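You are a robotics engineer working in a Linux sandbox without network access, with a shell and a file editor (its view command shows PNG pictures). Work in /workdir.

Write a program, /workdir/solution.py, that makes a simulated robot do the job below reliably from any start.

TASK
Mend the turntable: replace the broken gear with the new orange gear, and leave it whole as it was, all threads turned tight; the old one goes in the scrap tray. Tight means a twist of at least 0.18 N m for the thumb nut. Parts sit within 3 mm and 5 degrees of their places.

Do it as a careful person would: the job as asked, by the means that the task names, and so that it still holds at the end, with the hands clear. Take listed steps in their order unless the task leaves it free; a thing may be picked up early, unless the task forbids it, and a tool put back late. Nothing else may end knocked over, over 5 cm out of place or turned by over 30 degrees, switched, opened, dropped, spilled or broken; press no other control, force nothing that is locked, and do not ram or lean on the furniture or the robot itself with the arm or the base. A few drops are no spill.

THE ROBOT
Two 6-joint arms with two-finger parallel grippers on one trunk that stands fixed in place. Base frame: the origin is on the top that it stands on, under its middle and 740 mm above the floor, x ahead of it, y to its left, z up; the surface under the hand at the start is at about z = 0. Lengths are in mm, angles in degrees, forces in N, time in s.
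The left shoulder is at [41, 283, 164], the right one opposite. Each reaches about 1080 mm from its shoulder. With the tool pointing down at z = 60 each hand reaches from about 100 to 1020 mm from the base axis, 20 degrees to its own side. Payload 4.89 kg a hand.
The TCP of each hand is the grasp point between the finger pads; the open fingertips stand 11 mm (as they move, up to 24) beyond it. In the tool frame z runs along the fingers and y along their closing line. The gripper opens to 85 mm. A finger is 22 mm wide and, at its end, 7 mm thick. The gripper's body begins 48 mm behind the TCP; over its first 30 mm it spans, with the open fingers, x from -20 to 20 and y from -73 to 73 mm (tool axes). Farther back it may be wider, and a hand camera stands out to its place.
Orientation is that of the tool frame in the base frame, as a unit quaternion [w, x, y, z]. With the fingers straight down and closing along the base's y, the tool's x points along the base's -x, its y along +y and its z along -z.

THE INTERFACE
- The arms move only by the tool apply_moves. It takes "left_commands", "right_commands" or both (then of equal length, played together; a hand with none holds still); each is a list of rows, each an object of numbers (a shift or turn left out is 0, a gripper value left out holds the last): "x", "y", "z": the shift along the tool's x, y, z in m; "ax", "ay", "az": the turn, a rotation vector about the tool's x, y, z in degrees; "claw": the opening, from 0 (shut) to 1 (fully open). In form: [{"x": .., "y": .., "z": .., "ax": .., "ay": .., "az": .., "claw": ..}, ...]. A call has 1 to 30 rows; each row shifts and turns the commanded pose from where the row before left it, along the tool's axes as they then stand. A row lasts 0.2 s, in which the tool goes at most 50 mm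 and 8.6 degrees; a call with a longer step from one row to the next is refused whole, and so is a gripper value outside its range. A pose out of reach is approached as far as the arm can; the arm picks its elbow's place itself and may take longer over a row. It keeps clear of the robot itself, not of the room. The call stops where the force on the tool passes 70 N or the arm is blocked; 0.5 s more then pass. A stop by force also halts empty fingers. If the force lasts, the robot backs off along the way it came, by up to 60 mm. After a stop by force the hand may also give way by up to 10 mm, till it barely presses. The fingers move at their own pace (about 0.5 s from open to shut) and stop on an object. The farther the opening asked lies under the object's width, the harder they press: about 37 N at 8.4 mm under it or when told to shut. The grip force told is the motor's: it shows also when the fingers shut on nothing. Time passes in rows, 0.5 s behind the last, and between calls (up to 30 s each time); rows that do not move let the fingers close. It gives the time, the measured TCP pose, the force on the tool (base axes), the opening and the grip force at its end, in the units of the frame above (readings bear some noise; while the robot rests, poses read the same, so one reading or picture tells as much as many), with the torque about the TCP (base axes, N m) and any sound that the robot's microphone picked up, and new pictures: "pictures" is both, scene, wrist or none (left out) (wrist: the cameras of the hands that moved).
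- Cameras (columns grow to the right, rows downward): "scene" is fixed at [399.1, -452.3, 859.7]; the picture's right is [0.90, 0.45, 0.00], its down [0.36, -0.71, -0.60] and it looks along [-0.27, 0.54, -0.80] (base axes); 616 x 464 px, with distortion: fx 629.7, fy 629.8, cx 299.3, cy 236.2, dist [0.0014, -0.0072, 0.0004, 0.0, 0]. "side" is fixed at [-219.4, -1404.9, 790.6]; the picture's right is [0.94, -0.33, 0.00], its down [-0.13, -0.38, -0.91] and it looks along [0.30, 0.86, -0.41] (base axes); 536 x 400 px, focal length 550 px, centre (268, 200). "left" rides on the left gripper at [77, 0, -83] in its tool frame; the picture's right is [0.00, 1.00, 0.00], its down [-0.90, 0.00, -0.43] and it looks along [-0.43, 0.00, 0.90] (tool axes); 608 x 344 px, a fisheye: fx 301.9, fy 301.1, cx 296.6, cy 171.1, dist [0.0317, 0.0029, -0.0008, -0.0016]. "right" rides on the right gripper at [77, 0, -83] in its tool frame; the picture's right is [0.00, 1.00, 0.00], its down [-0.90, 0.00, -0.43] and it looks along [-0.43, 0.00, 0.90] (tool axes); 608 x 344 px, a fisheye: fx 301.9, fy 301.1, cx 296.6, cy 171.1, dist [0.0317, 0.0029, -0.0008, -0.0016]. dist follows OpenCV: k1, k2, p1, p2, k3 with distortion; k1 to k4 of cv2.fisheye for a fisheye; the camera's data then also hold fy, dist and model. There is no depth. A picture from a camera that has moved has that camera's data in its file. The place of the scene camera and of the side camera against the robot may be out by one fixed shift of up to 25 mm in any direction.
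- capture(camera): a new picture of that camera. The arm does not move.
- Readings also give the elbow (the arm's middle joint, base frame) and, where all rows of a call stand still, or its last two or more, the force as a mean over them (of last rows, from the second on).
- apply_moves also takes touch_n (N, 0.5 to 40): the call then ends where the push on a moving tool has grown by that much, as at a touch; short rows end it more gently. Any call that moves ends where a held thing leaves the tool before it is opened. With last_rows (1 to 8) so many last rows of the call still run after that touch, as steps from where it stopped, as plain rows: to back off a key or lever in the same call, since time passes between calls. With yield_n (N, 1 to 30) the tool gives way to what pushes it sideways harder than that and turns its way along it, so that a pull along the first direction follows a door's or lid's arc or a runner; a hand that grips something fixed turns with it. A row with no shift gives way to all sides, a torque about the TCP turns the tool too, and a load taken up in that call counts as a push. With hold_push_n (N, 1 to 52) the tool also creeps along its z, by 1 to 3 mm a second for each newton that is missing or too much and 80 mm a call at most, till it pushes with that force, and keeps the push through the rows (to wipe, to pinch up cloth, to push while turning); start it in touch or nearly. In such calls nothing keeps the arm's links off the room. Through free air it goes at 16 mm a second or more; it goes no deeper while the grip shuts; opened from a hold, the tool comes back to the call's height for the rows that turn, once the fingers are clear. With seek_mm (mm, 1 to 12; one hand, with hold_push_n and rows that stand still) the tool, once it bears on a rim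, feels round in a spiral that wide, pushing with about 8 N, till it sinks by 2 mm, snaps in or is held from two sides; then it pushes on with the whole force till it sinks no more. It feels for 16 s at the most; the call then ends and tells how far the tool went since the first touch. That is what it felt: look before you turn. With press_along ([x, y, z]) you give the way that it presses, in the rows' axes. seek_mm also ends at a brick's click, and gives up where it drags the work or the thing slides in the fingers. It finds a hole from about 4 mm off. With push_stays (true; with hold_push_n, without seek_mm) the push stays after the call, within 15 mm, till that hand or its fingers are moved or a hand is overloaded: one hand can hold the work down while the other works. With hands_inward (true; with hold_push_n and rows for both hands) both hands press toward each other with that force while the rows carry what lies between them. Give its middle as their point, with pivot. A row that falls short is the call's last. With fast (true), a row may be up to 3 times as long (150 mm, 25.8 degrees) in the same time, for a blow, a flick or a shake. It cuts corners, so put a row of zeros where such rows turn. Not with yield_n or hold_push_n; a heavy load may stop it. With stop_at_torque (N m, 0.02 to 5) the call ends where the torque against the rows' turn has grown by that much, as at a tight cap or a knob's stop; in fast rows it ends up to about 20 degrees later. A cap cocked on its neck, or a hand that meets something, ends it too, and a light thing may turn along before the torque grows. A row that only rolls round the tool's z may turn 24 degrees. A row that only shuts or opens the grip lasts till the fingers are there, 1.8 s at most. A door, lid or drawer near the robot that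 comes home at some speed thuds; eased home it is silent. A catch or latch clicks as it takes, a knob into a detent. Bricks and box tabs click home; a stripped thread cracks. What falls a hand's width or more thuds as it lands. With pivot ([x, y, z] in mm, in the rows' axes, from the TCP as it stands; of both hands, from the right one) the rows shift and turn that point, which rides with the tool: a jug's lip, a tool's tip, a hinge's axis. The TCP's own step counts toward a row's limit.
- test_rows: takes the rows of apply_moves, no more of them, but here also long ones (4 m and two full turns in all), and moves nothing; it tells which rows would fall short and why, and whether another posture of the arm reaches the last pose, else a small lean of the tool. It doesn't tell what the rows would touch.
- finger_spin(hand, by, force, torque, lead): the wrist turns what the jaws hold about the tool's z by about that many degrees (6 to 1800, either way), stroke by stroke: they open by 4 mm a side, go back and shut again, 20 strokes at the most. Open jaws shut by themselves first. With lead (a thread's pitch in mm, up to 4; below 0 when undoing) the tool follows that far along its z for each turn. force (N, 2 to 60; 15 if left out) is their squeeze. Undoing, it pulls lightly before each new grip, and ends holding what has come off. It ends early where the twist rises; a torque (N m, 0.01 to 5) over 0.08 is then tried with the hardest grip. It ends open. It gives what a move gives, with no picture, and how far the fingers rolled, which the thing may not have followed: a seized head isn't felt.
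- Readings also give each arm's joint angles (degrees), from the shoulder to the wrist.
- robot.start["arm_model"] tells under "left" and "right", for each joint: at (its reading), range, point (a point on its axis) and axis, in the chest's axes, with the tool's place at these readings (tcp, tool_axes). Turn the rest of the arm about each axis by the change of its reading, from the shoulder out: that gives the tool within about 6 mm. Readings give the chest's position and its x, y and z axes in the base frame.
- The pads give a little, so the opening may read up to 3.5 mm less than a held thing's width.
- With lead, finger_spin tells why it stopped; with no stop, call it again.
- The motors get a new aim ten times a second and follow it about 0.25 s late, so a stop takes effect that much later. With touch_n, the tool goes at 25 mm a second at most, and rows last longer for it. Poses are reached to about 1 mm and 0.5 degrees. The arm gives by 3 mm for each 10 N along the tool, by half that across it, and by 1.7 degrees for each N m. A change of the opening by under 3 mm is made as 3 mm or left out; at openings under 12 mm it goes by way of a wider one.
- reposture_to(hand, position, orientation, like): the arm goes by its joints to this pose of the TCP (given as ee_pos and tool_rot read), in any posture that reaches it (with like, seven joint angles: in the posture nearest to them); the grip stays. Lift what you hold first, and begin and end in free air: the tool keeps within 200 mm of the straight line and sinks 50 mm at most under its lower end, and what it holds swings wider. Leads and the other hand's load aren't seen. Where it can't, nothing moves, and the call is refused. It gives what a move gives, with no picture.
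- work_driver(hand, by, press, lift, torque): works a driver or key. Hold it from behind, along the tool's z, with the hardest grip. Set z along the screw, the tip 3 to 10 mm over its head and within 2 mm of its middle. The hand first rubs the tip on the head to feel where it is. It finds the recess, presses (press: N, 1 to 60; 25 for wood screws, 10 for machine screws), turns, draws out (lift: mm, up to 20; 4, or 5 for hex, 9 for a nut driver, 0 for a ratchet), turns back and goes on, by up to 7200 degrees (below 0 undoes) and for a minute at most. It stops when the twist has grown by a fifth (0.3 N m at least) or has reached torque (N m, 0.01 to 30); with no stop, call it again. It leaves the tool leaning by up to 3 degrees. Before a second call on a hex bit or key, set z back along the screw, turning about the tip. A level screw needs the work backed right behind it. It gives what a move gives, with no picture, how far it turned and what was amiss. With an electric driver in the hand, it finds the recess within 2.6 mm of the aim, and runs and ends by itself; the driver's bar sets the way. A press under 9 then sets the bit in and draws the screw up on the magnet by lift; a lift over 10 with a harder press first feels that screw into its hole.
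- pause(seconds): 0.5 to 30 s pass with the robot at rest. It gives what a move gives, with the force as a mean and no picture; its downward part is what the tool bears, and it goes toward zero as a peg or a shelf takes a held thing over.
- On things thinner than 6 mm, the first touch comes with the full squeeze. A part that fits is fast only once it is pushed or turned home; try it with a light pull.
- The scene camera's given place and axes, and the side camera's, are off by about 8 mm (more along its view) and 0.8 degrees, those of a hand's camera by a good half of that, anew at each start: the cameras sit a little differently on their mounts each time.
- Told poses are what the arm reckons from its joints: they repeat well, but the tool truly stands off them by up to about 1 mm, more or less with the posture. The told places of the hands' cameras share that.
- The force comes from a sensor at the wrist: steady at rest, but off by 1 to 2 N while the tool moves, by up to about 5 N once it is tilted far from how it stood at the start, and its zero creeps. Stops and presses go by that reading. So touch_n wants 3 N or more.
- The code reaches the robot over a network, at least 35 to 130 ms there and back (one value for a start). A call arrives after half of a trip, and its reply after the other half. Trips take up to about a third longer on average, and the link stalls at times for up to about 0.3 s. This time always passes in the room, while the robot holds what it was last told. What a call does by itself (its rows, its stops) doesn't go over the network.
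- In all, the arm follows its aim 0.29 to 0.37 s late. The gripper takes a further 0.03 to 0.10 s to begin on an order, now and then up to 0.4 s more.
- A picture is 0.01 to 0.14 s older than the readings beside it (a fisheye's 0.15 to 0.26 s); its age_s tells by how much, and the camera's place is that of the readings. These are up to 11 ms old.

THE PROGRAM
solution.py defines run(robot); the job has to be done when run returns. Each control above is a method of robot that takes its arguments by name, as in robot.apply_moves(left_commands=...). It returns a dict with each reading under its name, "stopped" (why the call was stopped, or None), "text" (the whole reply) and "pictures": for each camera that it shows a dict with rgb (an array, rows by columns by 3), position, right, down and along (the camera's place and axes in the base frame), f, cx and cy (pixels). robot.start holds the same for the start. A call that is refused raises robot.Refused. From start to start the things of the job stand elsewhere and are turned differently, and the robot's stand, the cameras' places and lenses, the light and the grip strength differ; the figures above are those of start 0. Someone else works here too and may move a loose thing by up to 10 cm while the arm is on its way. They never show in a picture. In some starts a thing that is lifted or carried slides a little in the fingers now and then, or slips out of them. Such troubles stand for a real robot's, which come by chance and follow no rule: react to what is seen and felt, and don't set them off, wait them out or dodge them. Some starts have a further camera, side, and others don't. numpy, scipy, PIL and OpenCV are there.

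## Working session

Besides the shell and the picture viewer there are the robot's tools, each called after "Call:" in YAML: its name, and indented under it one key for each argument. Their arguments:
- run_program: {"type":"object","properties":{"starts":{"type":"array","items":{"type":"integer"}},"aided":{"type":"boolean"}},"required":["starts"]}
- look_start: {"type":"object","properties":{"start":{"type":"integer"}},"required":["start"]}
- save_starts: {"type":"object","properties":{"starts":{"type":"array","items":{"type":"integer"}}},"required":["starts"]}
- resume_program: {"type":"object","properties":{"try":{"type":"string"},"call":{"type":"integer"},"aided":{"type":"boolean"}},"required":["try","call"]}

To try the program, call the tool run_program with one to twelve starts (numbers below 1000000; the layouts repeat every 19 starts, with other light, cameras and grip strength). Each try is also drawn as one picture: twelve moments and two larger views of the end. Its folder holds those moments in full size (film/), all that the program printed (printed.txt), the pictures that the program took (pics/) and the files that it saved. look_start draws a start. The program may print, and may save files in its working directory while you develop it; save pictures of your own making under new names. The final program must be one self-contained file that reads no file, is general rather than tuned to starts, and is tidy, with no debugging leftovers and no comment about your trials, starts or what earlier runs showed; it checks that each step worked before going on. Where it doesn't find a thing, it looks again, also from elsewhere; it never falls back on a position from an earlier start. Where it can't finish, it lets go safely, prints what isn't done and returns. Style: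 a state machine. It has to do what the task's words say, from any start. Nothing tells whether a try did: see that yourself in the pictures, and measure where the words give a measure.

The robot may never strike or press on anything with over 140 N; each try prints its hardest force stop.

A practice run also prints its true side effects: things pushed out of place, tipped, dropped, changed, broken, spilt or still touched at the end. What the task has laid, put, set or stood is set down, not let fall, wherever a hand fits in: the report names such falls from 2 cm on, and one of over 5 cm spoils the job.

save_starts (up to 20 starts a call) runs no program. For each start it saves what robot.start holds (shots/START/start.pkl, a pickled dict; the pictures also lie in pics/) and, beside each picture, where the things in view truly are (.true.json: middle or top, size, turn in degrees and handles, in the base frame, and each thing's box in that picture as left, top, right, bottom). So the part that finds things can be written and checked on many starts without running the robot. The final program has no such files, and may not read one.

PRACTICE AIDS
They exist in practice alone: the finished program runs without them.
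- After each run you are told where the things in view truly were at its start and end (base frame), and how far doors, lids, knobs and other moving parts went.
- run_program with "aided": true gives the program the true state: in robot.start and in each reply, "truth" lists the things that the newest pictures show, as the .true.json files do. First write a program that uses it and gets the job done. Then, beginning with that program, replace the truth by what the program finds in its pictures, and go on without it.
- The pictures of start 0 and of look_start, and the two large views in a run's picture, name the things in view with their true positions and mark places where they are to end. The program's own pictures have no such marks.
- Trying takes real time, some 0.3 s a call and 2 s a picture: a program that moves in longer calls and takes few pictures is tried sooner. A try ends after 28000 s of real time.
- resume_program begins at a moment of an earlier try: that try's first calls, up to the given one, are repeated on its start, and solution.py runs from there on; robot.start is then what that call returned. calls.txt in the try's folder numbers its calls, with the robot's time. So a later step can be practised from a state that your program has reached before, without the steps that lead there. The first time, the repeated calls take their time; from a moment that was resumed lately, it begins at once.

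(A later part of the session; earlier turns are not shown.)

```bash
cd /workdir/runs/007_start0 && ls && cut -c1-210 log.txt | sed -n '/STATE fit the new gear/,/STATE start the near nut/p' | grep -v '^  truth \[' | head -220
```

```text
calls.txt
film
film.png
log.txt
pics
printed.txt
solution.py
state_000.pkl
state_021.pkl
state_030.pkl
state_053.pkl
state_102.pkl
state_151.pkl
state_174.pkl
state_200.pkl
state_233.pkl
state_261.pkl
state_286.pkl
state_332.pkl
state_362.pkl
state_411.pkl
views.pkl
STATE fit the new gear call 200 t 399.5 housing P(221.0,-3.6,0.0 y90.1 t0.0) cpu 9
  #201 403.4 r n15 261.4 -3.2 220.1 y0.0 f -0.4 0.1 -1.0 mz 0.01 w 84.8 g0   
  #202 405.2 r n5 261.2 -3.3 172.4 y-0.1 f -0.2 0.3 -1.1 mz 0.01 w 84.8 g0   
  #204 411.4 r n26 181.5 -3.9 172.3 y-179.9 f 0.3 -0.1 -0.7 mz -0.01 w 84.8 g0   
  fit_outline [V203 V205] arr P(221.0,-3.6,0.0 y90.1 t0.0) arr (0.00,0.00,1.00) => [P(220.9,-3.4,0.0 y90.0 t0.0) 0.85]
  #206 416.9 r n23 285.6 -10.1 172.2 y0.0 f -0.5 0.2 -0.7 mz 0.02 w 84.8 g0   
  #207 418.4 r n4 285.7 -10.1 149.9 y-0.1 f -0.3 -0.0 -0.7 mz 0.01 w 84.8 g0   
  tooth_phase V208 (220.87,-46.64,62.00) 10 [13 15.50] brass => [0.05 0.64]
  tooth_phase V208 (220.83,36.56,62.00) 18 [23.70 26] teal => [-0.19 0.36]
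  grip_yaw right new gear => [105.03 30.14]
  #209 419.6 r n1 285.8 -10.1 160.0 y-0.1 f -0.2 0.3 -1.5 mz -0.03 w 84.8 g0   
  #210 423.7 r n17 246.0 199.5 160.6 y-254.8 f -0.5 -0.3 -0.5 mz -0.01 w 84.8 g0   
  spot_part V211 new gear (256.65,161.25) 200 => [P(256.9,161.5,0.0 y45.0 t0.0)]
  fit_outline [V211] arr P(256.9,162.2,0.0 y45.0 t0.0) arr [] [1.50 1.00] => [P(256.8,162.3,0.0 y45.0 t0.0) 0.93]
  tooth_phase V211 (256.75,162.31,9.00) 14 [19 22] orange => [11.17 0.78]
  grip_yaw right new gear => [105.03 30.40]
  #212 425.6 r n1 256.1 161.6 159.7 y-254.8 f -0.2 0.1 -0.6 mz -0.01 w 42.0 g0   
  #213 426.9 r n3 256.5 162.1 62.6 y-254.8 f -0.3 -0.3 -0.8 mz 0.02 w 42.0 g0   
  #214 428.2 r n3 256.5 162.0 62.8 y-254.8 f -0.2 -0.2 -0.6 mz 0.02 w 42.0 g0   
  #215 429.8 r n4 256.5 162.0 62.4 y-254.8 f -0.5 -0.7 -0.7 mz 0.01 w 42.0 g0   
  #216 431.3 r n4 256.7 162.2 62.4 y-254.8 f -0.1 -0.2 -0.8 mz 0.0 w 42.0 g0   
  #217 432.9 r n1 256.8 162.2 38.0 y-254.8 f -0.5 -0.4 -0.7 mz 0.0 w 42.0 g0 {'touch_n': 6}  
  #218 434.4 r n3 256.8 162.2 38.2 y-254.8 f -0.2 -0.3 -0.4 mz 0.01 w 22.0 g37   
  #219 435.5 r n2 256.9 162.5 68.4 y-254.8 f -0.5 0.3 -1.5 mz -0.01 w 22.0 g37   
  tool_pose right P(220.9,-10.2,50.0 y-12.7 t0.0) => [(220.94,-10.37,88.20) 81.34 (0.00,0.00,0.00)]
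  #220 437.0 r n3 257.0 162.2 167.7 y-254.8 f -0.2 -0.6 -1.1 mz -0.01 w 22.0 g36   
  #221 438.5 r n4 219.7 -10.1 167.8 y81.1 f -0.5 0.4 -1.4 mz -0.01 w 22.0 g37   
  #222 440.0 r n4 220.1 -10.0 130.1 y81.2 f -0.5 -0.1 -1.2 mz 0.03 w 22.0 g37   
  truth orange gear [221.0, -8.0, 105.0] 167.0 0
  fit_outline [V223] arr P(220.0,-9.9,91.9 y-12.8 t0.0) arr [] => [P(221.2,-9.2,91.9 y-12.8 t0.0) 0.94]
  tool_pose right P(220.9,-10.2,50.0 y-12.7 t0.0) => [(219.71,-11.03,88.20) 81.34 (0.00,0.00,0.00)]
  #224 441.4 r n3 219.5 -10.5 130.1 y81.2 f -1.0 -0.1 -1.0 mz 0.02 w 22.0 g36   
  #225 442.9 r n4 219.8 -11.2 129.8 y81.2 f -0.8 0.3 -1.1 mz 0.02 w 22.0 g36   
  #226 446.2 r n12 219.8 -10.6 87.9 y81.2 f -0.6 0.2 -0.8 mz 0.02 w 22.0 g36 {'touch_n': 6}  STOP the force on the tool 
  #227 447.3 r n1 219.8 -10.6 87.8 y81.2 f -0.6 0.0 -1.0 mz 0.01 w 35.6 g0   
  #228 448.2 r n1 219.7 -10.8 124.0 y81.2 f 0.0 0.4 -1.6 mz 0.0 w 35.6 g0   
  #229 449.4 r n2 219.5 -10.9 171.8 y81.2 f -0.1 -0.1 -0.7 mz 0.0 w 35.6 g0   
  #230 452.9 r n14 261.4 -3.6 171.8 y0.3 f -0.2 0.5 -0.8 mz -0.01 w 85.2 g0   
  #232 459.0 r n26 181.0 -3.5 171.5 y-179.9 f 0.0 0.5 -0.7 mz 0.01 w 85.2 g0   
  fit_outline [V231 V233] arr P(220.9,-3.4,0.0 y90.0 t0.0) arr (0.00,0.00,1.00) => [P(220.9,-4.1,0.0 y90.1 t0.0) 0.83]
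  fit_outline [V231 V233] arr P(221.0,-10.9,50.0 y90.1 t0.0) (0.00,0.00,1.00) => [P(221.0,-10.9,49.2 y90.1 t0.0) 0.57]
  fit_outline [V231 V233] arr P(221.0,-10.9,53.0 y90.1 t0.0) (0.00,0.00,1.00) => [P(221.0,-10.9,49.2 y90.1 t0.0) 0.57]
  fit_outline [V231 V233] arr P(221.0,-10.9,56.0 y90.1 t0.0) (0.00,0.00,1.00) => [P(221.0,-10.9,49.3 y90.1 t0.0) 0.57]
  fit_outline [V231 V233] arr P(221.0,-10.9,62.0 y90.1 t0.0) (0.00,0.00,1.00) => [P(221.0,-10.9,58.8 y90.1 t0.0) 0.30]
  seen_height [V231 V233] new gear => -0.80
STATE fit the bridge call 233 t 459.0 housing P(220.9,-4.1,0.0 y90.1 t0.0) cpu 11
  grip_yaw right bridge => [60.45 48.31]
  #234 465.4 r n27 226.6 253.2 172.1 y-29.4 f 0.4 0.3 -1.7 mz 0.0 w 85.2 g0   
  #235 466.9 r n4 226.1 252.4 160.3 y-29.4 f -0.1 0.2 -0.6 mz -0.01 w 85.2 g0   
  spot_part V236 bridge (191.83,272.53) 200 => [P(193.6,272.7,0.0 y60.4 t0.0)]
  fit_outline [V236] arr P(193.6,272.7,0.0 y60.4 t0.0) arr (0.00,0.00,1.00) => [P(193.5,272.8,0.0 y60.4 t0.0) 0.82]
  fit_outline [V236] arr P(193.6,272.7,0.0 y-119.6 t0.0) arr (0.00,0.00,1.00) => [P(193.4,272.7,0.0 y-119.5 t0.0) 0.66]
  grip_yaw right bridge => [60.45 49.02]
  #237 470.3 r n12 193.7 272.3 160.2 y60.4 f -0.4 0.2 -0.6 mz 0.0 w 56.0 g0   
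  #238 471.6 r n3 194.0 272.9 44.2 y60.3 f -0.4 0.4 -0.7 mz 0.02 w 56.0 g0   
  #239 473.0 r n3 194.0 272.7 44.2 y60.3 f -0.4 0.4 -0.6 mz 0.03 w 56.0 g0   
  #240 474.5 r n4 194.0 272.6 44.3 y60.3 f -0.4 0.3 -1.0 mz 0.0 w 56.0 g0   
  #241 476.0 r n4 193.3 272.1 43.7 y60.3 f -0.0 0.2 -1.3 mz 0.0 w 56.0 g0   
  #242 477.5 r n4 192.8 273.1 44.4 y60.8 f -0.1 0.2 -0.9 mz 0.0 w 56.0 g0   
  #243 479.0 r n1 193.2 272.8 24.2 y60.8 f -0.2 -0.1 -0.5 mz 0.01 w 56.0 g0 {'touch_n': 6}  
  #244 480.5 r n3 193.3 273.0 24.5 y60.8 f -0.7 0.0 0.6 mz -0.02 w 36.0 g37   
  #245 481.8 r n3 193.5 273.1 53.9 y60.8 f 0.1 0.0 -1.8 mz -0.01 w 36.0 g37   
  tool_pose right P(220.9,-4.1,77.0 y90.1 t0.0) => [(220.90,-3.97,101.50) 90.47 (0.00,0.00,0.00)]
  #246 483.3 r n3 193.4 272.7 154.7 y60.8 f -0.1 0.6 -1.6 mz 0.0 w 36.0 g36   
  #247 485.4 r n7 220.2 -4.4 154.1 y-269.7 f 0.3 0.6 -2.1 mz 0.01 w 36.0 g37   
  #248 487.0 r n4 219.9 -4.0 149.8 y-269.7 f -0.1 0.7 -1.5 mz 0.01 w 36.0 g37   
  truth blue bridge [221.0, -3.0, 130.0] -90.0 0
  fit_outline [V249] arr P(219.9,-4.1,125.3 y89.9 t0.1) arr (0.00,0.00,1.00) => [P(220.8,-4.6,125.3 y90.0 t0.1) 0.85]
  tool_pose right P(220.9,-4.1,77.0 y90.1 t0.0) => [(219.96,-3.46,101.50) 90.37 (0.00,0.00,0.00)]
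  #250 488.4 r n3 219.6 -3.2 149.4 y-269.7 f -0.1 0.7 -1.5 mz 0.01 w 36.0 g36   
  #251 489.9 r n4 220.3 -4.3 149.7 y-269.7 f -0.3 0.5 -1.6 mz 0.02 w 36.0 g36   
  #252 491.4 r n4 219.8 -3.1 149.3 y-269.7 f -0.7 0.0 -1.8 mz 0.01 w 36.0 g37   
  #253 492.9 r n4 219.8 -3.2 149.6 y-269.7 f -0.6 0.2 -2.0 mz 0.0 w 36.0 g36   
  #254 496.6 r n14 220.1 -2.6 101.5 y-269.7 f -0.2 0.2 -0.1 mz 0.0 w 36.0 g37 {'touch_n': 6}  STOP the force on the tool 
  #255 497.7 r n1 220.0 -2.7 101.5 y-269.7 f -0.4 0.0 -0.5 mz 0.0 w 50.4 g0   
  #256 498.6 r n1 219.6 -3.7 120.5 y-269.7 f -0.1 0.0 -0.8 mz 0.0 w 50.4 g0   
  #257 499.8 r n2 219.9 -4.0 172.2 y-269.7 f -0.1 -0.1 -0.5 mz -0.01 w 50.4 g0   
  #258 503.5 r n15 181.5 -3.9 171.3 y-180.0 f 0.3 0.3 -0.9 mz -0.01 w 85.2 g0   
  #260 509.6 r n26 260.9 -4.3 171.7 y0.5 f -0.1 0.5 -0.8 mz 0.0 w 85.2 g0   
  fit_outline [V259 V261] arr P(220.9,-4.1,0.0 y90.1 t0.0) arr (0.00,0.00,1.00) => [P(221.0,-3.5,0.0 y90.1 t0.0) 0.78]
  fit_outline [V259 V261] arr P(221.0,-3.5,77.0 y90.1 t0.0) (0.00,0.00,1.00) => [P(221.0,-3.5,76.0 y90.1 t0.0) 0.47]
  fit_outline [V259 V261] arr P(221.0,-3.5,80.0 y90.1 t0.0) (0.00,0.00,1.00) => [P(221.0,-3.5,76.1 y90.1 t0.0) 0.46]
  fit_outline [V259 V261] arr P(221.0,-3.5,83.0 y90.1 t0.0) (0.00,0.00,1.00) => [P(221.0,-3.5,76.0 y90.1 t0.0) 0.47]
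  fit_outline [V259 V261] arr P(221.0,-3.5,89.0 y90.1 t0.0) (0.00,0.00,1.00) => [P(221.0,-3.5,85.2 y90.1 t0.0) 0.16]
  seen_height [V259 V261] bridge => -0.97
STATE start the far nut call 261 t 509.6 housing P(221.0,-3.5,0.0 y90.1 t0.0) cpu 12
  #262 511.5 r n4 261.3 -3.1 171.6 y0.5 f -0.2 0.7 -0.8 mz -0.01 w 85.2 g0   
  #264 517.6 r n26 180.5 -3.6 172.1 y-179.9 f -0.1 -0.3 -0.5 mz 0.0 w 85.2 g0   
  fit_outline [V263 V265] arr P(221.0,-3.5,0.0 y90.1 t0.0) arr (0.00,0.00,1.00) => [P(220.9,-3.6,0.0 y90.1 t0.0) 0.81]
  grip_yaw right far nut => [105.11 24.35]
  #266 520.8 r n10 337.8 -85.9 172.3 y-254.9 f 0.0 0.1 -0.8 mz 0.01 w 85.2 g0   
  #267 522.3 r n4 337.9 -85.9 160.3 y-254.9 f 0.4 -0.1 -0.7 mz 0.02 w 85.2 g0   
  spot_part V268 far nut (348.31,-124.23) 200 => [P(348.2,-125.9,0.0 y45.0 t0.0)]
  fit_outline [V268] arr P(348.9,-126.6,0.0 y45.0 t0.0) arr [] [1.50 1.00] => [P(348.6,-126.7,0.0 y45.0 t0.0) 1.00]
  grip_yaw right far nut => [105.11 25.97]
  #269 524.1 r n1 348.5 -126.6 159.7 y-254.8 f -0.3 0.7 -0.9 mz 0.0 w 46.4 g0   
  #270 525.5 r n3 347.9 -127.0 52.0 y-254.8 f 0.3 0.4 -0.8 mz 0.01 w 46.4 g0   
  #271 526.8 r n3 348.6 -126.6 51.8 y-254.8 f 0.2 0.3 -1.1 mz 0.01 w 46.4 g0   
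  #272 528.5 r n1 348.3 -126.6 26.3 y-254.8 f -0.5 0.1 -1.2 mz 0.03 w 46.4 g0 {'touch_n': 6}  
  #273 530.0 r n3 348.3 -126.6 26.4 y-254.8 f -0.6 0.3 -0.8 mz 0.03 w 25.6 g37   
  #274 531.1 r n2 348.4 -126.8 55.7 y-254.8 f 0.0 -0.3 -1.7 mz 0.0 w 25.6 g37   
  #275 532.4 r n2 348.3 -126.8 56.1 y-213.7 f 0.1 -0.4 -1.6 mz -0.03 w 25.6 g37   
  tool_pose right P(220.7,86.4,92.5 y160.7 t0.0) => [(220.58,86.36,118.90) 220.90 (0.00,0.00,0.00)]
  #276 533.9 r n3 348.3 -126.6 156.0 y-213.7 f -0.2 -0.3 -2.1 mz -0.01 w 25.6 g37   
  #277 536.6 r n10 220.4 86.8 155.9 y-139.1 f 0.2 0.4 -1.3 mz 0.01 w 25.6 g37   
  #278 538.1 r n4 220.6 86.7 129.2 y-139.1 f -0.1 0.3 -1.3 mz 0.01 w 25.6 g37   
  truth thumb nut [220.0, 86.0, 111.0] -42.0 0
  fit_outline [V279] arr P(220.7,86.8,102.8 y160.7 t0.2) arr [] => [P(220.0,84.6,102.8 y160.7 t0.2) 0.88]
  tool_pose right P(220.7,86.4,92.5 y160.7 t0.0) => [(221.19,88.50,118.90) 220.90 (0.00,0.00,0.00)]
  #280 539.5 r n3 221.9 88.6 129.2 y-139.1 f -0.1 -0.2 -1.0 mz -0.01 w 25.6 g37   
  #281 541.0 r n4 221.8 88.6 129.6 y-139.1 f 0.1 -0.6 -1.4 mz 0.0 w 25.6 g37   
  #282 542.5 r n4 221.5 88.5 129.2 y-139.1 f 0.2 -0.4 -1.4 mz 0.01 w 25.6 g36   
  #283 544.1 r n4 221.4 88.5 118.1 y-139.1 f -0.3 0.3 0.1 mz 0.01 w 25.6 g37 {'touch_n': 6}  STOP the force on the tool 
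  #284 548.0 r n16 220.6 88.5 117.2 y-105.4 f -3.4 1.4 -0.5 mz 0.02 w 25.6 g37 {'stop_at_torque': 0.12}  
  #285 549.2 r n1 221.1 88.7 117.3 y-104.9 f -0.7 0.3 -0.8 mz -0.01 w 40.8 g0   
  #286 550.1 r n1 220.9 88.2 142.5 y-104.9 f 0.0 -0.1 -1.2 mz -0.02 w 40.8 g0   
STATE tighten the far nut call 286 t 550.1 housing P(220.9,-3.6,0.0 y90.1 t0.0) cpu 13
  #287 551.1 r n1 221.1 88.3 171.8 y-104.9 f -0.3 -0.2 -0.8 mz -0.01 w 40.8 g0   
  #288 555.2 r n17 260.9 -3.4 171.4 y0.1 f -0.3 0.1 -1.0 mz -0.02 w 85.2 g0   
  #290 561.3 r n26 181.3 -3.1 171.3 y-180.3 f -0.0 0.1 -0.4 mz 0.01 w 85.2 g0   
  fit_outline [V289 V291] arr P(220.9,-3.6,0.0 y90.1 t0.0) arr (0.00,0.00,1.00) => [P(221.1,-3.5,0.0 y90.0 t0.0) 0.83]
  fit_outline [V289 V291] arr P(221.0,86.5,86.0 y90.0 t0.0) (0.00,0.00,1.00) => [P(221.0,86.5,90.7 y90.0 t0.0) 0.93]
  fit_outline [V289 V291] arr P(221.0,86.5,89.0 y90.0 t0.0) (0.00,0.00,1.00) => [P(221.0,86.5,90.7 y90.0 t0.0) 0.93]
  fit_outline [V289 V291] arr P(221.0,86.5,92.0 y90.0 t0.0) (0.00,0.00,1.00) => [P(221.0,86.5,90.7 y90.0 t0.0) 0.93]
  fit_outline [V289 V291] arr P(221.0,86.5,98.0 y90.0 t0.0) (0.00,0.00,1.00) => [P(221.0,86.5,90.8 y90.0 t0.0) 0.94]
  seen_height [V289 V291] far nut => 4.75
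  #292 563.5 r n6 220.9 87.0 171.5 y-139.1 f -0.9 0.0 -1.4 mz 0.01 w 46.4 g0   
  #293 564.4 r n1 221.2 86.3 142.9 y-139.1 f -0.2 -0.4 -0.7 mz 0.02 w 46.4 g0   
  #294 565.7 r n3 221.2 86.2 143.0 y-139.1 f -0.3 -0.4 -0.8 mz 0.01 w 46.4 g0   
  #295 567.4 r n1 220.7 86.8 116.7 y-139.1 f 0.3 0.1 -0.7 mz 0.01 w 46.4 g0 {'touch_n': 6}  
  #296 569.1 r n3 220.1 87.4 117.1 y-139.1 f -1.1 1.7 0.5 mz 0.01 w 26.0 g37   
  #297 573.0 r n14 219.9 87.6 116.3 y-104.7 f -2.1 3.0 1.3 mz 0.04 w 26.0 g37 {'stop_at_torque': 0.08}  
  #298 574.8 r n1 220.8 85.9 115.8 y-104.9 f -0.1 0.0 -0.4 mz 0.01 w 34.8 g0   
  #299 578.3 r n14 220.5 86.1 115.4 y-138.8 f -0.4 0.1 -0.9 mz 0.01 w 34.8 g0   
  #300 579.6 r n2 220.2 87.0 116.0 y-139.1 f -1.5 1.9 -0.3 mz 0.04 w 25.2 g37   
  #301 583.1 r n14 220.6 87.5 115.1 y-104.8 f -2.2 2.9 1.1 mz 0.05 w 24.0 g37 {'stop_at_torque': 0.08}  
  #302 584.7 r n1 221.2 86.6 114.1 y-104.9 f -0.3 -0.3 -1.3 mz 0.02 w 35.2 g0   
  #303 588.2 r n14 221.4 86.2 114.5 y-139.1 f -0.1 -0.6 -0.5 mz 0.01 w 35.2 g0   
  #304 589.5 r n2 220.7 86.9 114.7 y-139.1 f -1.2 1.6 -0.5 mz 0.0 w 25.2 g37   
  #305 593.4 r n14 221.1 86.7 113.3 y-105.2 f -0.1 0.2 -0.3 mz 0.04 w 24.0 g37 {'stop_at_torque': 0.08}  
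  #306 594.5 r n1 220.9 86.8 112.3 y-105.2 f 0.3 -0.8 -1.1 mz 0.0 w 35.2 g0   
  #307 598.1 r n14 221.0 86.3 112.5 y-138.9 f -0.2 0.1 -1.0 mz 0.01 w 35.2 g0   
  #308 599.4 r n2 220.5 86.9 112.6 y-138.9 f -1.2 1.6 -0.9 mz -0.01 w 25.2 g37   
  #309 609.4 r n30 221.4 87.8 111.8 y-105.0 f 1.4 5.2 -0.9 mz 0.03 w 24.0 g37 {'stop_at_torque': 0.08}  
  #310 610.9 r n1 221.5 85.5 112.1 y-105.1 f 0.1 -0.9 -1.0 mz 0.0 w 34.8 g0   
  #311 614.4 r n14 221.4 85.6 111.9 y-139.1 f -0.6 -0.6 -1.0 mz 0.01 w 35.2 g0   
  #312 615.7 r n2 221.1 86.7 112.1 y-139.1 f -1.2 1.9 -0.6 mz 0.01 w 25.2 g37   
  #313 626.0 r n30 221.3 86.7 110.8 y-105.0 f -1.2 4.1 -1.0 mz 0.02 w 24.0 g37 {'stop_at_torque': 0.08}  
  #314 627.5 r n1 221.3 86.8 111.8 y-105.0 f -0.2 -0.3 -1.1 mz -0.02 w 34.8 g0   
  #315 631.1 r n14 221.4 86.2 111.8 y-139.1 f -0.6 -0.6 -1.1 mz 0.0 w 34.8 g0   
  #316 632.4 r n2 221.1 86.5 112.0 y-139.1 f -1.6 0.7 -0.6 mz 0.0 w 25.2 g37   
  #317 639.2 r n30 221.1 86.9 110.9 y-18.2 f -0.7 -0.3 -0.7 mz -0.06 w 24.4 g37 {'stop_at_torque': 0.08}  STOP the torque grew by the amount asked; the commanded pose is now the measured one
  #318 640.8 r n4 221.1 86.9 110.9 y-17.9 f 0.1 -0.2 -0.6 mz -0.03 w 24.4 g37   
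  #319 642.3 r n4 221.1 87.0 110.8 y-21.9 f -0.6 -0.3 -1.0 mz 0.07 w 24.0 g37   
  #320 643.8 r n4 221.1 87.0 110.8 y-25.7 f -0.6 -0.4 -0.4 mz 0.1 w 24.0 g37   
  #321 645.3 r n4 221.1 87.0 110.8 y-29.5 f 0.1 -0.1 -0.2 mz 0.06 w 24.0 g36   
  #322 646.8 r n4 221.2 87.1 110.8 y-33.6 f -0.2 -0.5 -1.0 mz 0.19 w 24.0 g37   
  #323 648.3 r n4 221.1 87.1 110.7 y-37.3 f -0.4 -0.8 -1.3 mz 0.24 w 24.0 g37   
  #324 649.8 r n4 221.1 87.2 110.6 y-41.2 f 0.2 -0.2 -0.8 mz 0.24 w 24.0 g37   
  #325 651.4 r n4 221.2 87.2 110.6 y-45.0 f 0.3 -0.3 -1.1 mz 0.31 w 24.0 g37   
  #326 652.5 r n1 221.2 87.2 110.6 y-46.2 f -0.2 -0.2 -1.6 mz 0.03 w 40.0 g0   
  #327 653.4 r n1 220.9 87.0 137.2 y-46.2 f 0.3 -0.6 -1.1 mz -0.02 w 40.0 g0   
  #328 654.3 r n1 220.6 86.7 171.9 y-46.1 f -0.1 -0.1 -1.2 mz -0.01 w 40.0 g0   
  #329 656.8 r n9 260.4 -3.0 172.2 y-0.0 f 0.0 -0.7 -0.9 mz -0.01 w 85.2 g0   
  #331 662.9 r n26 181.1 -3.4 172.0 y-180.2 f -0.2 -0.3 -0.9 mz 0.02 w 85.2 g0   
  fit_outline [V330 V332] arr P(221.1,-4.5,0.0 y90.0 t0.0) arr (0.00,0.00,1.00) => [P(221.5,-4.2,0.0 y89.6 t0.0) 0.79]
  fit_outline [V330 V332] arr P(222.1,85.8,86.0 y89.6 t0.0) (0.00,0.00,1.00) => [P(222.1,85.8,85.2 y89.6 t0.0) 0.85]
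  fit_outline [V330 V332] arr P(222.1,85.8,89.0 y89.6 t0.0) (0.00,0.00,1.00) => [P(222.1,85.8,85.2 y89.6 t0.0) 0.85]
  fit_outline [V330 V332] arr P(222.1,85.8,92.0 y89.6 t0.0) (0.00,0.00,1.00) => [P(222.1,85.8,85.3 y89.6 t0.0) 0.84]
  fit_outline [V330 V332] arr P(222.1,85.8,98.0 y89.6 t0.0) (0.00,0.00,1.00) => [P(222.1,85.8,101.5 y89.6 t0.0) 0.14]
  seen_height [V330 V332] far nut => -0.78
STATE start the near nut call 332 t 662.9 housing P(221.5,-4.2,0.0 y89.6 t0.0) cpu 14
```

View /workdir/runs/007_start0/film.png

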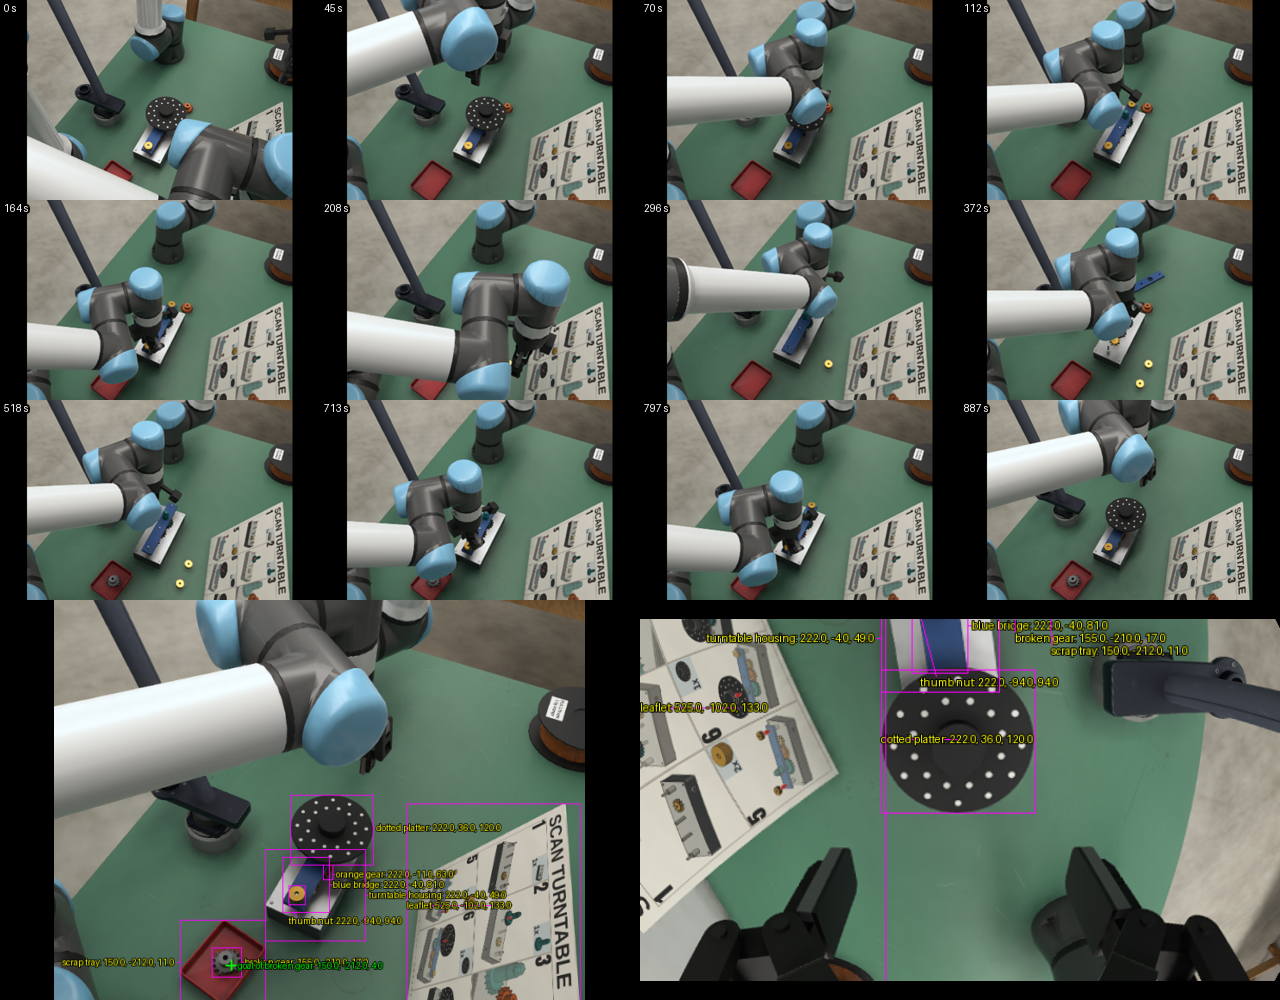

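```bash
cd /workdir/runs && for s in 0 3 10 13; do echo == $s; grep STATE 007_start$s/log.txt; done; cut -c1-400 007_start13/log.txt | tail -22
```

```text
== 0
STATE find the turntable call 0 t 0 housing None cpu 1
STATE map the table call 21 t 36.2 housing P(220.1,-1.8,0.0 y90.0 t0.0) cpu 2
STATE take off the platter call 30 t 55.8 housing P(220.1,-1.8,0.0 y90.0 t0.0) cpu 4
STATE take off the near nut call 53 t 95.0 housing P(220.2,-1.9,0.0 y90.0 t0.0) cpu 5
STATE take off the far nut call 102 t 202.2 housing P(220.4,-1.7,0.0 y90.0 t0.0) cpu 6
STATE take off the bridge call 151 t 308.7 housing P(220.4,-3.2,0.0 y90.4 t0.0) cpu 7
STATE scrap the broken gear call 174 t 349.2 housing P(220.8,-3.5,0.0 y90.1 t0.0) cpu 8
STATE fit the new gear call 200 t 399.5 housing P(221.0,-3.6,0.0 y90.1 t0.0) cpu 9
STATE fit the bridge call 233 t 459.0 housing P(220.9,-4.1,0.0 y90.1 t0.0) cpu 11
STATE start the far nut call 261 t 509.6 housing P(221.0,-3.5,0.0 y90.1 t0.0) cpu 12
STATE tighten the far nut call 286 t 550.1 housing P(220.9,-3.6,0.0 y90.1 t0.0) cpu 13
STATE start the near nut call 332 t 662.9 housing P(221.5,-4.2,0.0 y89.6 t0.0) cpu 14
STATE tighten the near nut call 362 t 713.0 housing P(221.6,-4.5,0.0 y89.6 t0.0) cpu 15
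STATE fit the platter call 411 t 837.9 housing P(221.9,-6.1,0.0 y90.3 t0.0) cpu 16
== 3
STATE find the turntable call 0 t 0 housing None cpu 1
STATE map the table call 21 t 35.9 housing P(218.6,149.9,0.0 y90.0 t0.0) cpu 2
STATE take off the platter call 30 t 56.2 housing P(218.6,149.9,0.0 y90.0 t0.0) cpu 4
STATE take off the near nut call 56 t 101.2 housing P(218.9,149.7,0.0 y90.0 t0.0) cpu 6
STATE take off the far nut call 110 t 219.0 housing P(218.7,149.9,0.0 y90.1 t0.0) cpu 7
STATE take off the bridge call 159 t 325.8 housing P(218.0,149.3,0.0 y89.5 t0.0) cpu 8
STATE scrap the broken gear call 179 t 366.3 housing P(217.5,149.6,0.0 y90.0 t0.0) cpu 10
STATE fit the new gear call 205 t 409.7 housing P(217.5,149.5,0.0 y90.0 t0.0) cpu 10
STATE fit the bridge call 241 t 474.5 housing P(217.3,149.5,0.0 y90.0 t0.0) cpu 12
STATE start the far nut call 268 t 538.9 housing P(216.8,147.4,0.0 y91.0 t0.0) cpu 13
STATE tighten the far nut call 294 t 581.4 housing P(216.9,147.5,0.0 y91.0 t0.0) cpu 14
STATE start the near nut call 340 t 696.9 housing P(216.2,147.6,0.0 y91.4 t0.0) cpu 15
STATE tighten the near nut call 370 t 750.2 housing P(216.1,147.4,0.0 y91.4 t0.0) cpu 16
STATE fit the platter call 415 t 861.3 housing P(215.8,145.9,0.0 y91.0 t0.0) cpu 17
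== 10
STATE find the turntable call 0 t 0 housing None cpu 1
STATE map the table call 21 t 34.2 housing P(321.2,199.9,0.0 y90.0 t0.0) cpu 2
STATE take off the platter call 30 t 53.8 housing P(321.2,199.9,0.0 y90.0 t0.0) cpu 4
STATE take off the near nut call 53 t 90.2 housing P(321.4,200.0,0.0 y90.0 t0.0) cpu 5
STATE take off the far nut call 102 t 196.4 housing P(321.3,199.9,0.0 y90.0 t0.0) cpu 7
STATE take off the bridge call 151 t 299.0 housing P(321.4,198.8,0.0 y90.2 t0.0) cpu 8
STATE scrap the broken gear call 174 t 338.6 housing P(321.5,198.9,0.0 y90.1 t0.0) cpu 9
STATE fit the new gear call 200 t 382.8 housing P(321.5,199.1,0.0 y90.1 t0.0) cpu 10
STATE fit the bridge call 236 t 445.1 housing P(321.5,198.9,0.0 y90.1 t0.0) cpu 11
STATE start the far nut call 262 t 487.3 housing P(321.5,199.1,0.0 y90.1 t0.0) cpu 12
STATE tighten the far nut call 290 t 530.3 housing P(321.5,198.8,0.0 y90.1 t0.0) cpu 13
STATE start the near nut call 341 t 641.7 housing P(321.7,199.0,0.0 y90.0 t0.0) cpu 14
STATE tighten the near nut call 369 t 684.7 housing P(321.6,199.0,0.0 y89.9 t0.0) cpu 15
STATE fit the platter call 416 t 792.8 housing P(321.8,198.8,0.0 y90.1 t0.0) cpu 16
== 13
STATE find the turntable call 0 t 0 housing None cpu 1
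STATE map the table call 21 t 36.9 housing P(320.6,100.8,0.0 y90.0 t0.0) cpu 2
STATE take off the platter call 30 t 56.8 housing P(320.6,100.8,0.0 y90.0 t0.0) cpu 4
STATE take off the near nut call 56 t 103.2 housing P(320.6,100.5,0.0 y90.0 t0.0) cpu 5
  #83 165.2 r n14 321.5 10.2 117.8 y-153.5 f 3.1 -2.9 -1.0 mz 0.0 w 24.0 g38   
  #84 166.8 r n1 320.9 11.3 118.8 y-153.3 f 0.4 1.3 0.1 mz 0.01 w 35.2 g0   
  #85 170.3 r n14 320.8 11.2 118.4 y-119.5 f 0.2 0.4 0.4 mz 0.03 w 35.2 g0   
  #86 171.7 r n2 321.1 11.0 118.6 y-119.3 f 1.3 -0.5 0.8 mz 0.01 w 25.2 g37   
  #87 175.3 r n14 321.1 11.0 119.5 y-153.4 f 2.7 -0.7 -2.8 mz 0.01 w 24.0 g38   
  #88 176.5 r n3 320.8 10.9 119.5 y-153.5 f -1.5 -0.3 0.0 mz 0.02 w 24.0 g38 {'touch_n': 4}  STOP the force on the tool 
  #89 177.7 r n1 320.8 10.9 119.5 y-153.5 f 0.4 0.5 -0.3 mz 0.03 w 35.2 g0   
  #90 181.2 r n14 320.7 10.9 119.1 y-119.8 f 0.0 -0.1 -0.1 mz 0.02 w 35.2 g0   
  #91 182.6 r n2 320.3 11.3 119.1 y-119.8 f -2.5 1.5 0.1 mz 0.04 w 25.2 g38   
  #92 186.2 r n14 320.8 10.4 120.2 y-153.5 f 2.6 -1.5 -1.9 mz 0.0 w 24.0 g38   
  #93 187.4 r n3 320.0 10.3 120.2 y-153.4 f -1.6 -0.6 0.8 mz 0.02 w 24.0 g38 {'touch_n': 4}  STOP the force on the tool 
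  #94 188.6 r n1 320.8 11.0 119.9 y-153.4 f 0.5 0.8 0.5 mz 0.03 w 35.2 g0   
  #95 192.2 r n14 320.7 11.0 119.6 y-119.6 f 0.6 0.8 0.5 mz 0.01 w 35.2 g0   
  #96 193.5 r n2 320.1 11.1 119.9 y-119.5 f -1.9 2.0 1.2 mz 0.03 w 25.2 g37   
  #97 197.1 r n14 320.9 10.7 121.2 y-153.7 f 2.0 -0.8 0.1 mz 0.02 w 24.0 g38   
  #98 198.4 r n3 320.7 10.9 126.7 y-153.8 f 0.3 -0.3 -0.4 mz 0.01 w 24.0 g37 {'touch_n': 4}  
  #99 199.4 r n1 320.9 11.0 129.5 y-153.8 f 0.3 0.3 -1.1 mz 0.0 w 24.0 g38 {'touch_n': 10}  
  tool_pose right P(192.0,104.0,0.0 y-60.7 t0.0) => [(192.03,104.42,26.00) 89.93 (0.00,0.00,0.00)]
  #100 200.5 r n1 320.6 10.7 134.3 y-153.8 f -0.2 0.4 0.0 mz 0.01 w 24.0 g38   
  #101 203.2 r n15 230.8 75.7 134.4 y-234.6 f 0.8 0.4 0.4 mz 0.01 w 0.0 g28  {'heard': 'thud'} STOP the held thing left the tool; the commanded pose is now the measured one
PRINT take off the near nut: Slipped near nut
PRINT not done from: take off the near nut
```

```bash
cd /workdir/runs/007_start0 && cut -c1-180 log.txt | sed -n '/STATE take off the platter/,/STATE take off the far nut/p' | grep -v '^  truth \[' ; cut -c1-180 log.txt | sed -n '/STATE fit the platter/,$p' | grep -v '^  truth \['
```

```text
STATE take off the platter call 30 t 55.8 housing P(220.1,-1.8,0.0 y90.0 t0.0) cpu 4
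  free_place platter => P(348.0,-256.0,0.0 y-0.0 t0.0)
  #31 58.7 r n8 389.0 -255.0 379.5 y0.1 f -0.6 0.6 -0.6 mz 0.0 w 85.2 g0   
  #32 60.8 r n7 388.7 -255.1 239.8 y0.1 f 0.8 0.3 -0.5 mz 0.02 w 85.2 g0   
  free_place platter => P(348.0,-256.0,0.0 y-0.0 t0.0)
  #34 64.3 r n12 219.6 38.6 240.2 y-269.8 f -0.1 0.0 -0.6 mz 0.03 w 85.2 g0   
  #35 66.0 r n5 220.3 38.0 180.5 y-269.8 f 0.1 0.9 -0.4 mz 0.03 w 85.2 g0   
  fit_dots V36 P(220.0,38.1,107.0 y-0.0 t0.0) arr (0.00,0.00,1.00) 6.00 => [P(220.0,38.0,107.0 y-0.1 t0.0) 24]
  #37 67.3 r n1 220.3 38.0 180.5 y-269.8 f 0.0 0.9 0.0 mz 0.03 w 66.0 g0   
  #38 68.2 r n1 220.4 38.3 165.9 y-269.8 f -0.5 0.8 0.2 mz 0.03 w 66.0 g0   
  #39 69.5 r n3 220.3 38.2 165.8 y-269.8 f -0.2 0.7 0.2 mz 0.03 w 66.0 g0   
  #40 71.3 r n1 219.8 38.0 138.4 y-269.8 f 0.1 0.1 -0.6 mz 0.01 w 66.0 g0 {'touch_n': 6}  
  #41 73.5 r n3 219.7 38.0 138.5 y89.8 f 0.3 0.1 -0.5 mz 0.02 w 46.0 g36   
  #42 75.0 r n4 219.6 38.0 157.7 y89.8 f -0.1 0.5 -2.1 mz 0.0 w 46.0 g37 {'touch_n': 10}  
  tool_pose right P(348.0,-256.0,0.0 y-0.0 t0.0) => [(348.04,-255.99,31.50) 89.85 (0.00,0.00,0.00)]
  #43 76.1 r n1 219.7 38.3 161.2 y89.8 f -0.4 0.2 -2.0 mz 0.0 w 46.0 g36   
  #44 78.4 r n8 347.7 -255.9 161.2 y89.8 f -0.1 0.7 -1.5 mz -0.01 w 46.0 g37   
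  #45 79.7 r n3 347.6 -256.3 57.0 y89.8 f 0.2 0.2 -1.2 mz 0.03 w 46.0 g36   
  #46 81.8 r n1 348.3 -256.4 31.5 y89.8 f -0.2 0.3 -0.6 mz 0.02 w 46.0 g37 {'touch_n': 3.5}  STOP the force on the tool 
  #47 82.9 r n1 348.2 -256.4 31.5 y89.8 f -0.3 0.3 0.1 mz 0.02 w 60.4 g0   
  #48 83.8 r n1 348.1 -256.4 66.7 y89.8 f -0.3 0.5 -0.8 mz -0.01 w 60.4 g0   
  #49 85.2 r n3 348.0 -256.2 171.5 y89.8 f -0.2 0.1 -0.7 mz 0.01 w 60.4 g0   
  #50 88.9 r n15 260.4 -1.7 172.0 y0.0 f -0.1 0.1 -0.3 mz 0.0 w 85.2 g0   
  #52 95.0 r n26 180.9 -1.5 171.8 y-180.0 f 0.1 0.4 0.2 mz 0.01 w 85.2 g0   
  fit_outline [V51 V53] arr P(220.1,-1.8,0.0 y90.0 t0.0) arr (0.00,0.00,1.00) => [P(220.2,-1.9,0.0 y90.0 t0.0) 0.86]
  fit_outline [V51 V53] arr P(220.7,38.6,120.0 y85.0 t0.0) arr (0.00,0.00,1.00) [1.20 0.80] => [P(220.3,38.6,120.0 y88.2 t0.0) 0.74]
  measure_hex [V51 V53] => P(220.3,38.6,120.0 y88.2 t0.0)
STATE take off the near nut call 53 t 95.0 housing P(220.2,-1.9,0.0 y90.0 t0.0) cpu 5
  free_place near nut => P(348.0,-52.0,0.0 y90.0 t0.0)
  #54 96.5 r n2 180.5 -1.6 239.6 y-180.0 f 0.1 0.0 -0.3 mz 0.0 w 85.2 g0   
  #55 102.4 r n26 387.6 -51.9 239.6 y-0.1 f 0.3 -0.4 0.0 mz -0.01 w 85.2 g0   
  free_place near nut => P(348.0,-52.0,0.0 y90.0 t0.0)
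  #57 104.2 r n4 259.9 -1.7 240.2 y-0.1 f 0.4 0.0 -0.7 mz 0.01 w 85.2 g0   
  #58 105.9 r n5 260.7 -2.0 172.3 y-0.1 f 0.4 0.4 -0.7 mz 0.03 w 85.2 g0   
  #60 112.0 r n26 180.2 -1.9 171.5 y-180.2 f 0.4 0.2 -0.6 mz -0.01 w 85.2 g0   
  fit_outline [V59 V61] arr P(220.2,-1.9,0.0 y90.0 t0.0) arr (0.00,0.00,1.00) => [P(220.4,-1.7,0.0 y90.0 t0.0) 0.82]
  #62 119.0 r n30 211.2 -72.7 172.1 y-56.9 f 0.4 0.8 -0.1 mz 0.0 w 46.4 g0   
  #63 121.3 r n8 221.4 -91.3 172.0 y-120.1 f -0.4 0.1 -0.6 mz 0.0 w 46.4 g0   
  #64 122.2 r n1 220.5 -91.6 138.2 y-120.0 f 0.0 0.1 -0.1 mz 0.03 w 46.4 g0   
  #65 123.5 r n3 220.5 -91.7 138.1 y-120.5 f -0.2 0.1 0.0 mz 0.02 w 46.4 g0   
  #66 125.2 r n1 220.5 -91.7 111.7 y-120.5 f 0.2 -0.5 0.2 mz 0.0 w 46.4 g0 {'touch_n': 6}  
  #67 126.7 r n3 219.6 -91.1 111.6 y-120.4 f -1.4 2.4 0.3 mz 0.07 w 25.2 g37   
  #68 130.3 r n14 219.9 -90.8 112.6 y-154.7 f -1.3 4.0 -3.5 mz -0.03 w 24.0 g34   
  #69 131.8 r n1 219.9 -91.8 112.6 y-154.6 f 0.0 0.4 -0.6 mz -0.02 w 35.2 g0   
  #70 135.3 r n14 220.3 -91.8 112.8 y-120.3 f -0.1 0.1 -0.7 mz 0.0 w 35.2 g0   
  #71 136.6 r n2 219.5 -91.3 112.9 y-120.3 f -2.3 1.6 0.1 mz 0.02 w 25.2 g37   
  #72 140.1 r n14 219.0 -91.4 113.8 y-154.3 f -3.3 2.1 -2.1 mz 0.0 w 24.0 g37   
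  #73 141.2 r n1 220.5 -92.0 114.8 y-154.2 f -0.4 0.2 -0.6 mz 0.02 w 35.2 g0   
  #74 144.7 r n14 220.5 -92.2 114.4 y-120.4 f 0.2 0.3 -0.1 mz 0.01 w 35.2 g0   
  #75 146.0 r n2 219.7 -91.8 114.5 y-120.4 f -1.6 1.7 0.4 mz 0.0 w 25.2 g37   
  #76 149.5 r n14 220.1 -91.0 115.2 y-154.5 f -1.4 4.1 -3.1 mz -0.03 w 24.0 g37   
  #77 151.1 r n1 220.5 -92.3 116.1 y-154.2 f -0.1 -0.3 -0.5 mz 0.0 w 35.2 g0   
  #78 154.6 r n14 220.4 -91.8 115.7 y-120.7 f -0.3 -0.6 -0.7 mz 0.0 w 35.2 g0   
  #79 155.9 r n2 220.1 -91.6 115.8 y-120.3 f -1.9 0.2 0.1 mz 0.0 w 25.2 g37   
  #80 159.4 r n14 220.6 -91.1 116.9 y-154.3 f -0.6 0.8 -0.8 mz -0.02 w 24.0 g37   
  #81 160.5 r n1 221.1 -91.9 117.8 y-154.3 f 0.4 -0.1 -0.6 mz 0.01 w 35.2 g0   
  #82 164.0 r n14 221.0 -91.5 117.4 y-120.7 f -0.6 0.4 -0.8 mz 0.0 w 35.2 g0   
  #83 165.3 r n2 220.3 -91.2 117.8 y-120.7 f -1.3 2.4 -0.3 mz 0.0 w 25.2 g37   
  #84 168.8 r n14 219.9 -91.4 118.6 y-154.5 f -4.6 2.3 0.6 mz -0.03 w 24.0 g37   
  #85 169.9 r n3 220.0 -91.4 118.6 y-154.3 f 0.2 -0.1 -0.2 mz -0.01 w 24.0 g36 {'touch_n': 4}  STOP the force on the tool 
  #86 171.0 r n1 220.1 -91.4 118.5 y-154.3 f 0.2 0.1 -0.4 mz -0.01 w 35.2 g0   
  #87 174.5 r n14 220.3 -91.6 118.1 y-120.6 f -0.1 -0.3 0.0 mz -0.01 w 35.2 g0   
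  #88 175.8 r n2 220.2 -91.4 118.3 y-120.6 f -0.7 0.3 0.2 mz 0.0 w 25.2 g36   
  #89 179.3 r n14 219.8 -91.5 119.1 y-154.3 f 0.5 -0.2 -0.8 mz -0.02 w 25.2 g37   
  #90 180.5 r n3 219.7 -91.5 119.1 y-154.3 f -0.9 -0.8 -0.7 mz 0.01 w 25.2 g37 {'touch_n': 4}  STOP the force on the tool 
  #91 181.6 r n1 219.7 -91.5 119.1 y-154.3 f 0.5 -0.1 -0.6 mz 0.0 w 35.2 g0   
  #92 185.2 r n14 220.9 -92.0 119.0 y-120.7 f 0.3 0.6 -1.1 mz 0.0 w 35.2 g0   
  #93 186.5 r n2 220.2 -91.6 119.1 y-120.7 f -2.1 1.0 -0.0 mz 0.0 w 26.0 g37   
  #94 190.1 r n14 220.2 -92.0 120.2 y-154.5 f -0.1 0.4 -0.8 mz 0.01 w 26.0 g37   
  #95 191.4 r n3 220.2 -91.9 125.3 y-154.3 f 0.1 -0.1 -0.9 mz -0.02 w 26.0 g37 {'touch_n': 4}  
  #96 192.4 r n1 220.2 -91.8 129.6 y-154.3 f 0.0 0.1 -0.9 mz 0.02 w 26.0 g37 {'touch_n': 10}  
  tool_pose right P(348.0,-52.0,0.0 y-59.6 t0.0) => [(347.96,-52.17,25.60) 90.00 (0.00,0.00,0.00)]
  #97 193.4 r n1 220.5 -91.7 134.2 y-154.3 f -0.1 0.6 -1.4 mz -0.02 w 26.0 g37   
  #98 197.1 r n15 348.1 -52.1 133.6 y-269.9 f -0.6 0.4 -0.2 mz 0.0 w 26.0 g37   
  #99 198.2 r n2 347.8 -51.6 51.7 y-269.9 f -0.2 -0.3 -0.9 mz 0.02 w 26.0 g37   
  #100 200.1 r n1 347.8 -51.6 27.7 y-269.9 f 0.7 0.1 0.5 mz 0.02 w 26.0 g37 {'touch_n': 3.5}  STOP the force on the tool 
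  #101 201.2 r n1 347.8 -51.6 27.7 y-269.9 f 0.7 -0.0 -0.3 mz 0.01 w 40.0 g0   
  #102 202.2 r n1 347.5 -51.7 53.4 y-269.9 f -0.3 0.2 -0.8 mz 0.01 w 40.0 g0   
STATE take off the far nut call 102 t 202.2 housing P(220.4,-1.7,0.0 y90.0 t0.0) cpu 6
STATE fit the platter call 411 t 837.9 housing P(221.9,-6.1,0.0 y90.3 t0.0) cpu 16
  #412 839.5 r n4 181.8 -6.6 172.6 y-179.8 f -0.1 -0.7 -1.0 mz 0.01 w 85.2 g0   
  #414 845.6 r n26 262.0 -6.3 171.5 y0.1 f -0.2 -0.3 -1.0 mz -0.01 w 85.2 g0   
  fit_outline [V413 V415] arr P(221.9,-6.1,0.0 y90.3 t0.0) arr (0.00,0.00,1.00) => [P(222.0,-6.0,0.0 y90.3 t0.0) 0.81]
  fit_outline [V413 V415] arr P(221.3,34.0,120.0 y90.3 t0.0) arr (0.00,0.00,1.00) [1.20 0.80] => [P(222.0,34.2,120.0 y79.5 t0.0) 0.60]
  measure_hex [V413 V415] => P(222.0,34.2,120.0 y79.5 t0.0)
  grip_yaw right platter => [90.26 53.96]
  #416 849.1 r n12 348.0 -216.7 170.3 y-269.7 f 0.2 -0.3 -0.9 mz 0.0 w 85.2 g0   
  #417 850.6 r n4 348.1 -216.8 158.8 y-269.7 f -0.4 0.1 -0.8 mz 0.03 w 85.2 g0   
  fit_dots V418 P(348.5,-256.2,0.0 y0.1 t0.0) arr (0.00,0.00,1.00) 6.00 => [P(348.6,-256.3,0.0 y-0.0 t0.0) 24]
  spot_part V418 platter (348.21,-256.37) 200 => [P(348.6,-256.3,0.0 y-0.0 t0.0)]
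  fit_dots V418 P(348.6,-256.3,0.0 y-0.0 t0.0) arr (0.00,0.00,1.00) => [P(348.6,-256.3,0.0 y-0.0 t0.0) 24]
  grip_yaw right platter => [90.26 53.61]
  #419 852.4 r n1 348.5 -256.0 159.0 y-269.7 f -0.5 -0.4 -0.9 mz 0.02 w 66.0 g0   
  #420 853.7 r n3 347.5 -256.0 58.4 y-269.7 f -0.3 -0.7 -1.4 mz 0.03 w 66.0 g0   
  #421 855.0 r n3 347.6 -256.1 58.5 y-269.7 f -0.3 -0.8 -1.2 mz 0.02 w 66.0 g0   
  #422 856.5 r n4 348.6 -256.4 58.3 y-269.7 f -0.5 -0.6 -0.7 mz 0.01 w 66.0 g0   
  #423 858.3 r n1 348.3 -256.4 31.7 y-269.7 f -0.7 -0.2 -0.8 mz 0.03 w 66.0 g0 {'touch_n': 6}  
  #424 859.9 r n3 348.1 -256.4 31.7 y-269.7 f -0.9 -0.6 -0.3 mz 0.02 w 46.0 g37   
  #425 861.2 r n3 348.0 -256.5 61.6 y-269.7 f -0.3 0.1 -2.7 mz -0.02 w 46.0 g36   
  tool_pose right P(222.0,34.2,107.0 y-8.7 t0.0) => [(222.17,34.13,138.69) 81.63 (0.00,0.00,0.00)]
  #426 862.6 r n3 349.0 -256.0 161.7 y-269.7 f -0.4 0.1 -2.8 mz 0.02 w 46.0 g36   
  #427 864.9 r n8 223.5 34.4 163.7 y81.7 f 0.2 -0.8 -2.2 mz 0.0 w 46.0 g37   
  #428 866.4 r n4 223.5 34.7 157.4 y81.6 f -0.1 -0.4 -2.4 mz 0.01 w 46.0 g36   
  truth dotted platter [224.0, 36.0, 138.0] -99.0 0
  fit_dots V429 P(223.2,34.6,125.7 y-8.8 t0.3) arr (0.00,0.00,1.00) => [P(224.2,34.6,125.7 y-8.7 t0.3) 17]
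  tool_pose right P(222.0,34.2,107.0 y-8.7 t0.0) => [(221.20,34.15,138.69) 81.51 (0.00,0.00,0.00)]
  #430 867.8 r n3 222.6 33.9 157.0 y81.6 f -0.4 -0.2 -2.4 mz 0.02 w 46.0 g36   
  #431 869.3 r n4 221.4 34.6 157.3 y81.6 f 0.2 -0.3 -1.8 mz 0.01 w 46.0 g36   
  #432 870.8 r n4 221.4 34.6 156.8 y81.1 f -0.5 -0.2 -1.8 mz 0.0 w 46.0 g37   
  #433 872.3 r n4 221.3 34.7 157.0 y81.1 f -0.5 -0.5 -1.8 mz -0.01 w 46.0 g36   
  #434 873.9 r n6 221.4 34.3 147.5 y81.2 f -0.5 -0.6 -0.1 mz 0.03 w 46.0 g36 {'touch_n': 6}  STOP the force on the tool 
  #435 881.4 r n3 220.6 34.6 139.3 y82.1 f -0.3 -1.5 4.9 mz 0.03 w 46.0 g36 {'hold_push_n': 9, 'seek_mm': 3} {'the right tool went since the first touch': [-0.6, 0.3, -8.2]} STOP i
  #436 882.5 r n1 220.5 34.6 139.2 y82.1 f -0.5 -0.4 -0.6 mz 0.02 w 60.4 g0   
  #437 883.4 r n1 220.3 34.4 174.4 y82.1 f -0.6 -0.2 -1.1 mz -0.02 w 60.4 g0   
  #438 884.3 r n1 220.7 34.2 179.6 y82.1 f -0.1 -0.4 -0.8 mz 0.0 w 60.4 g0   
  #439 885.8 r n4 221.7 33.9 179.6 y82.1 f 0.2 -0.3 -0.7 mz -0.01 w 85.2 g0   
  fit_dots V440 P(221.6,35.1,107.6 y-8.1 t0.8) arr arr => [P(221.5,34.2,106.7 y-7.4 t0.0) 24]
  #441 887.2 r n3 222.0 33.9 299.6 y82.1 f -0.4 0.1 -1.3 mz 0.01 w 85.2 g0   
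```

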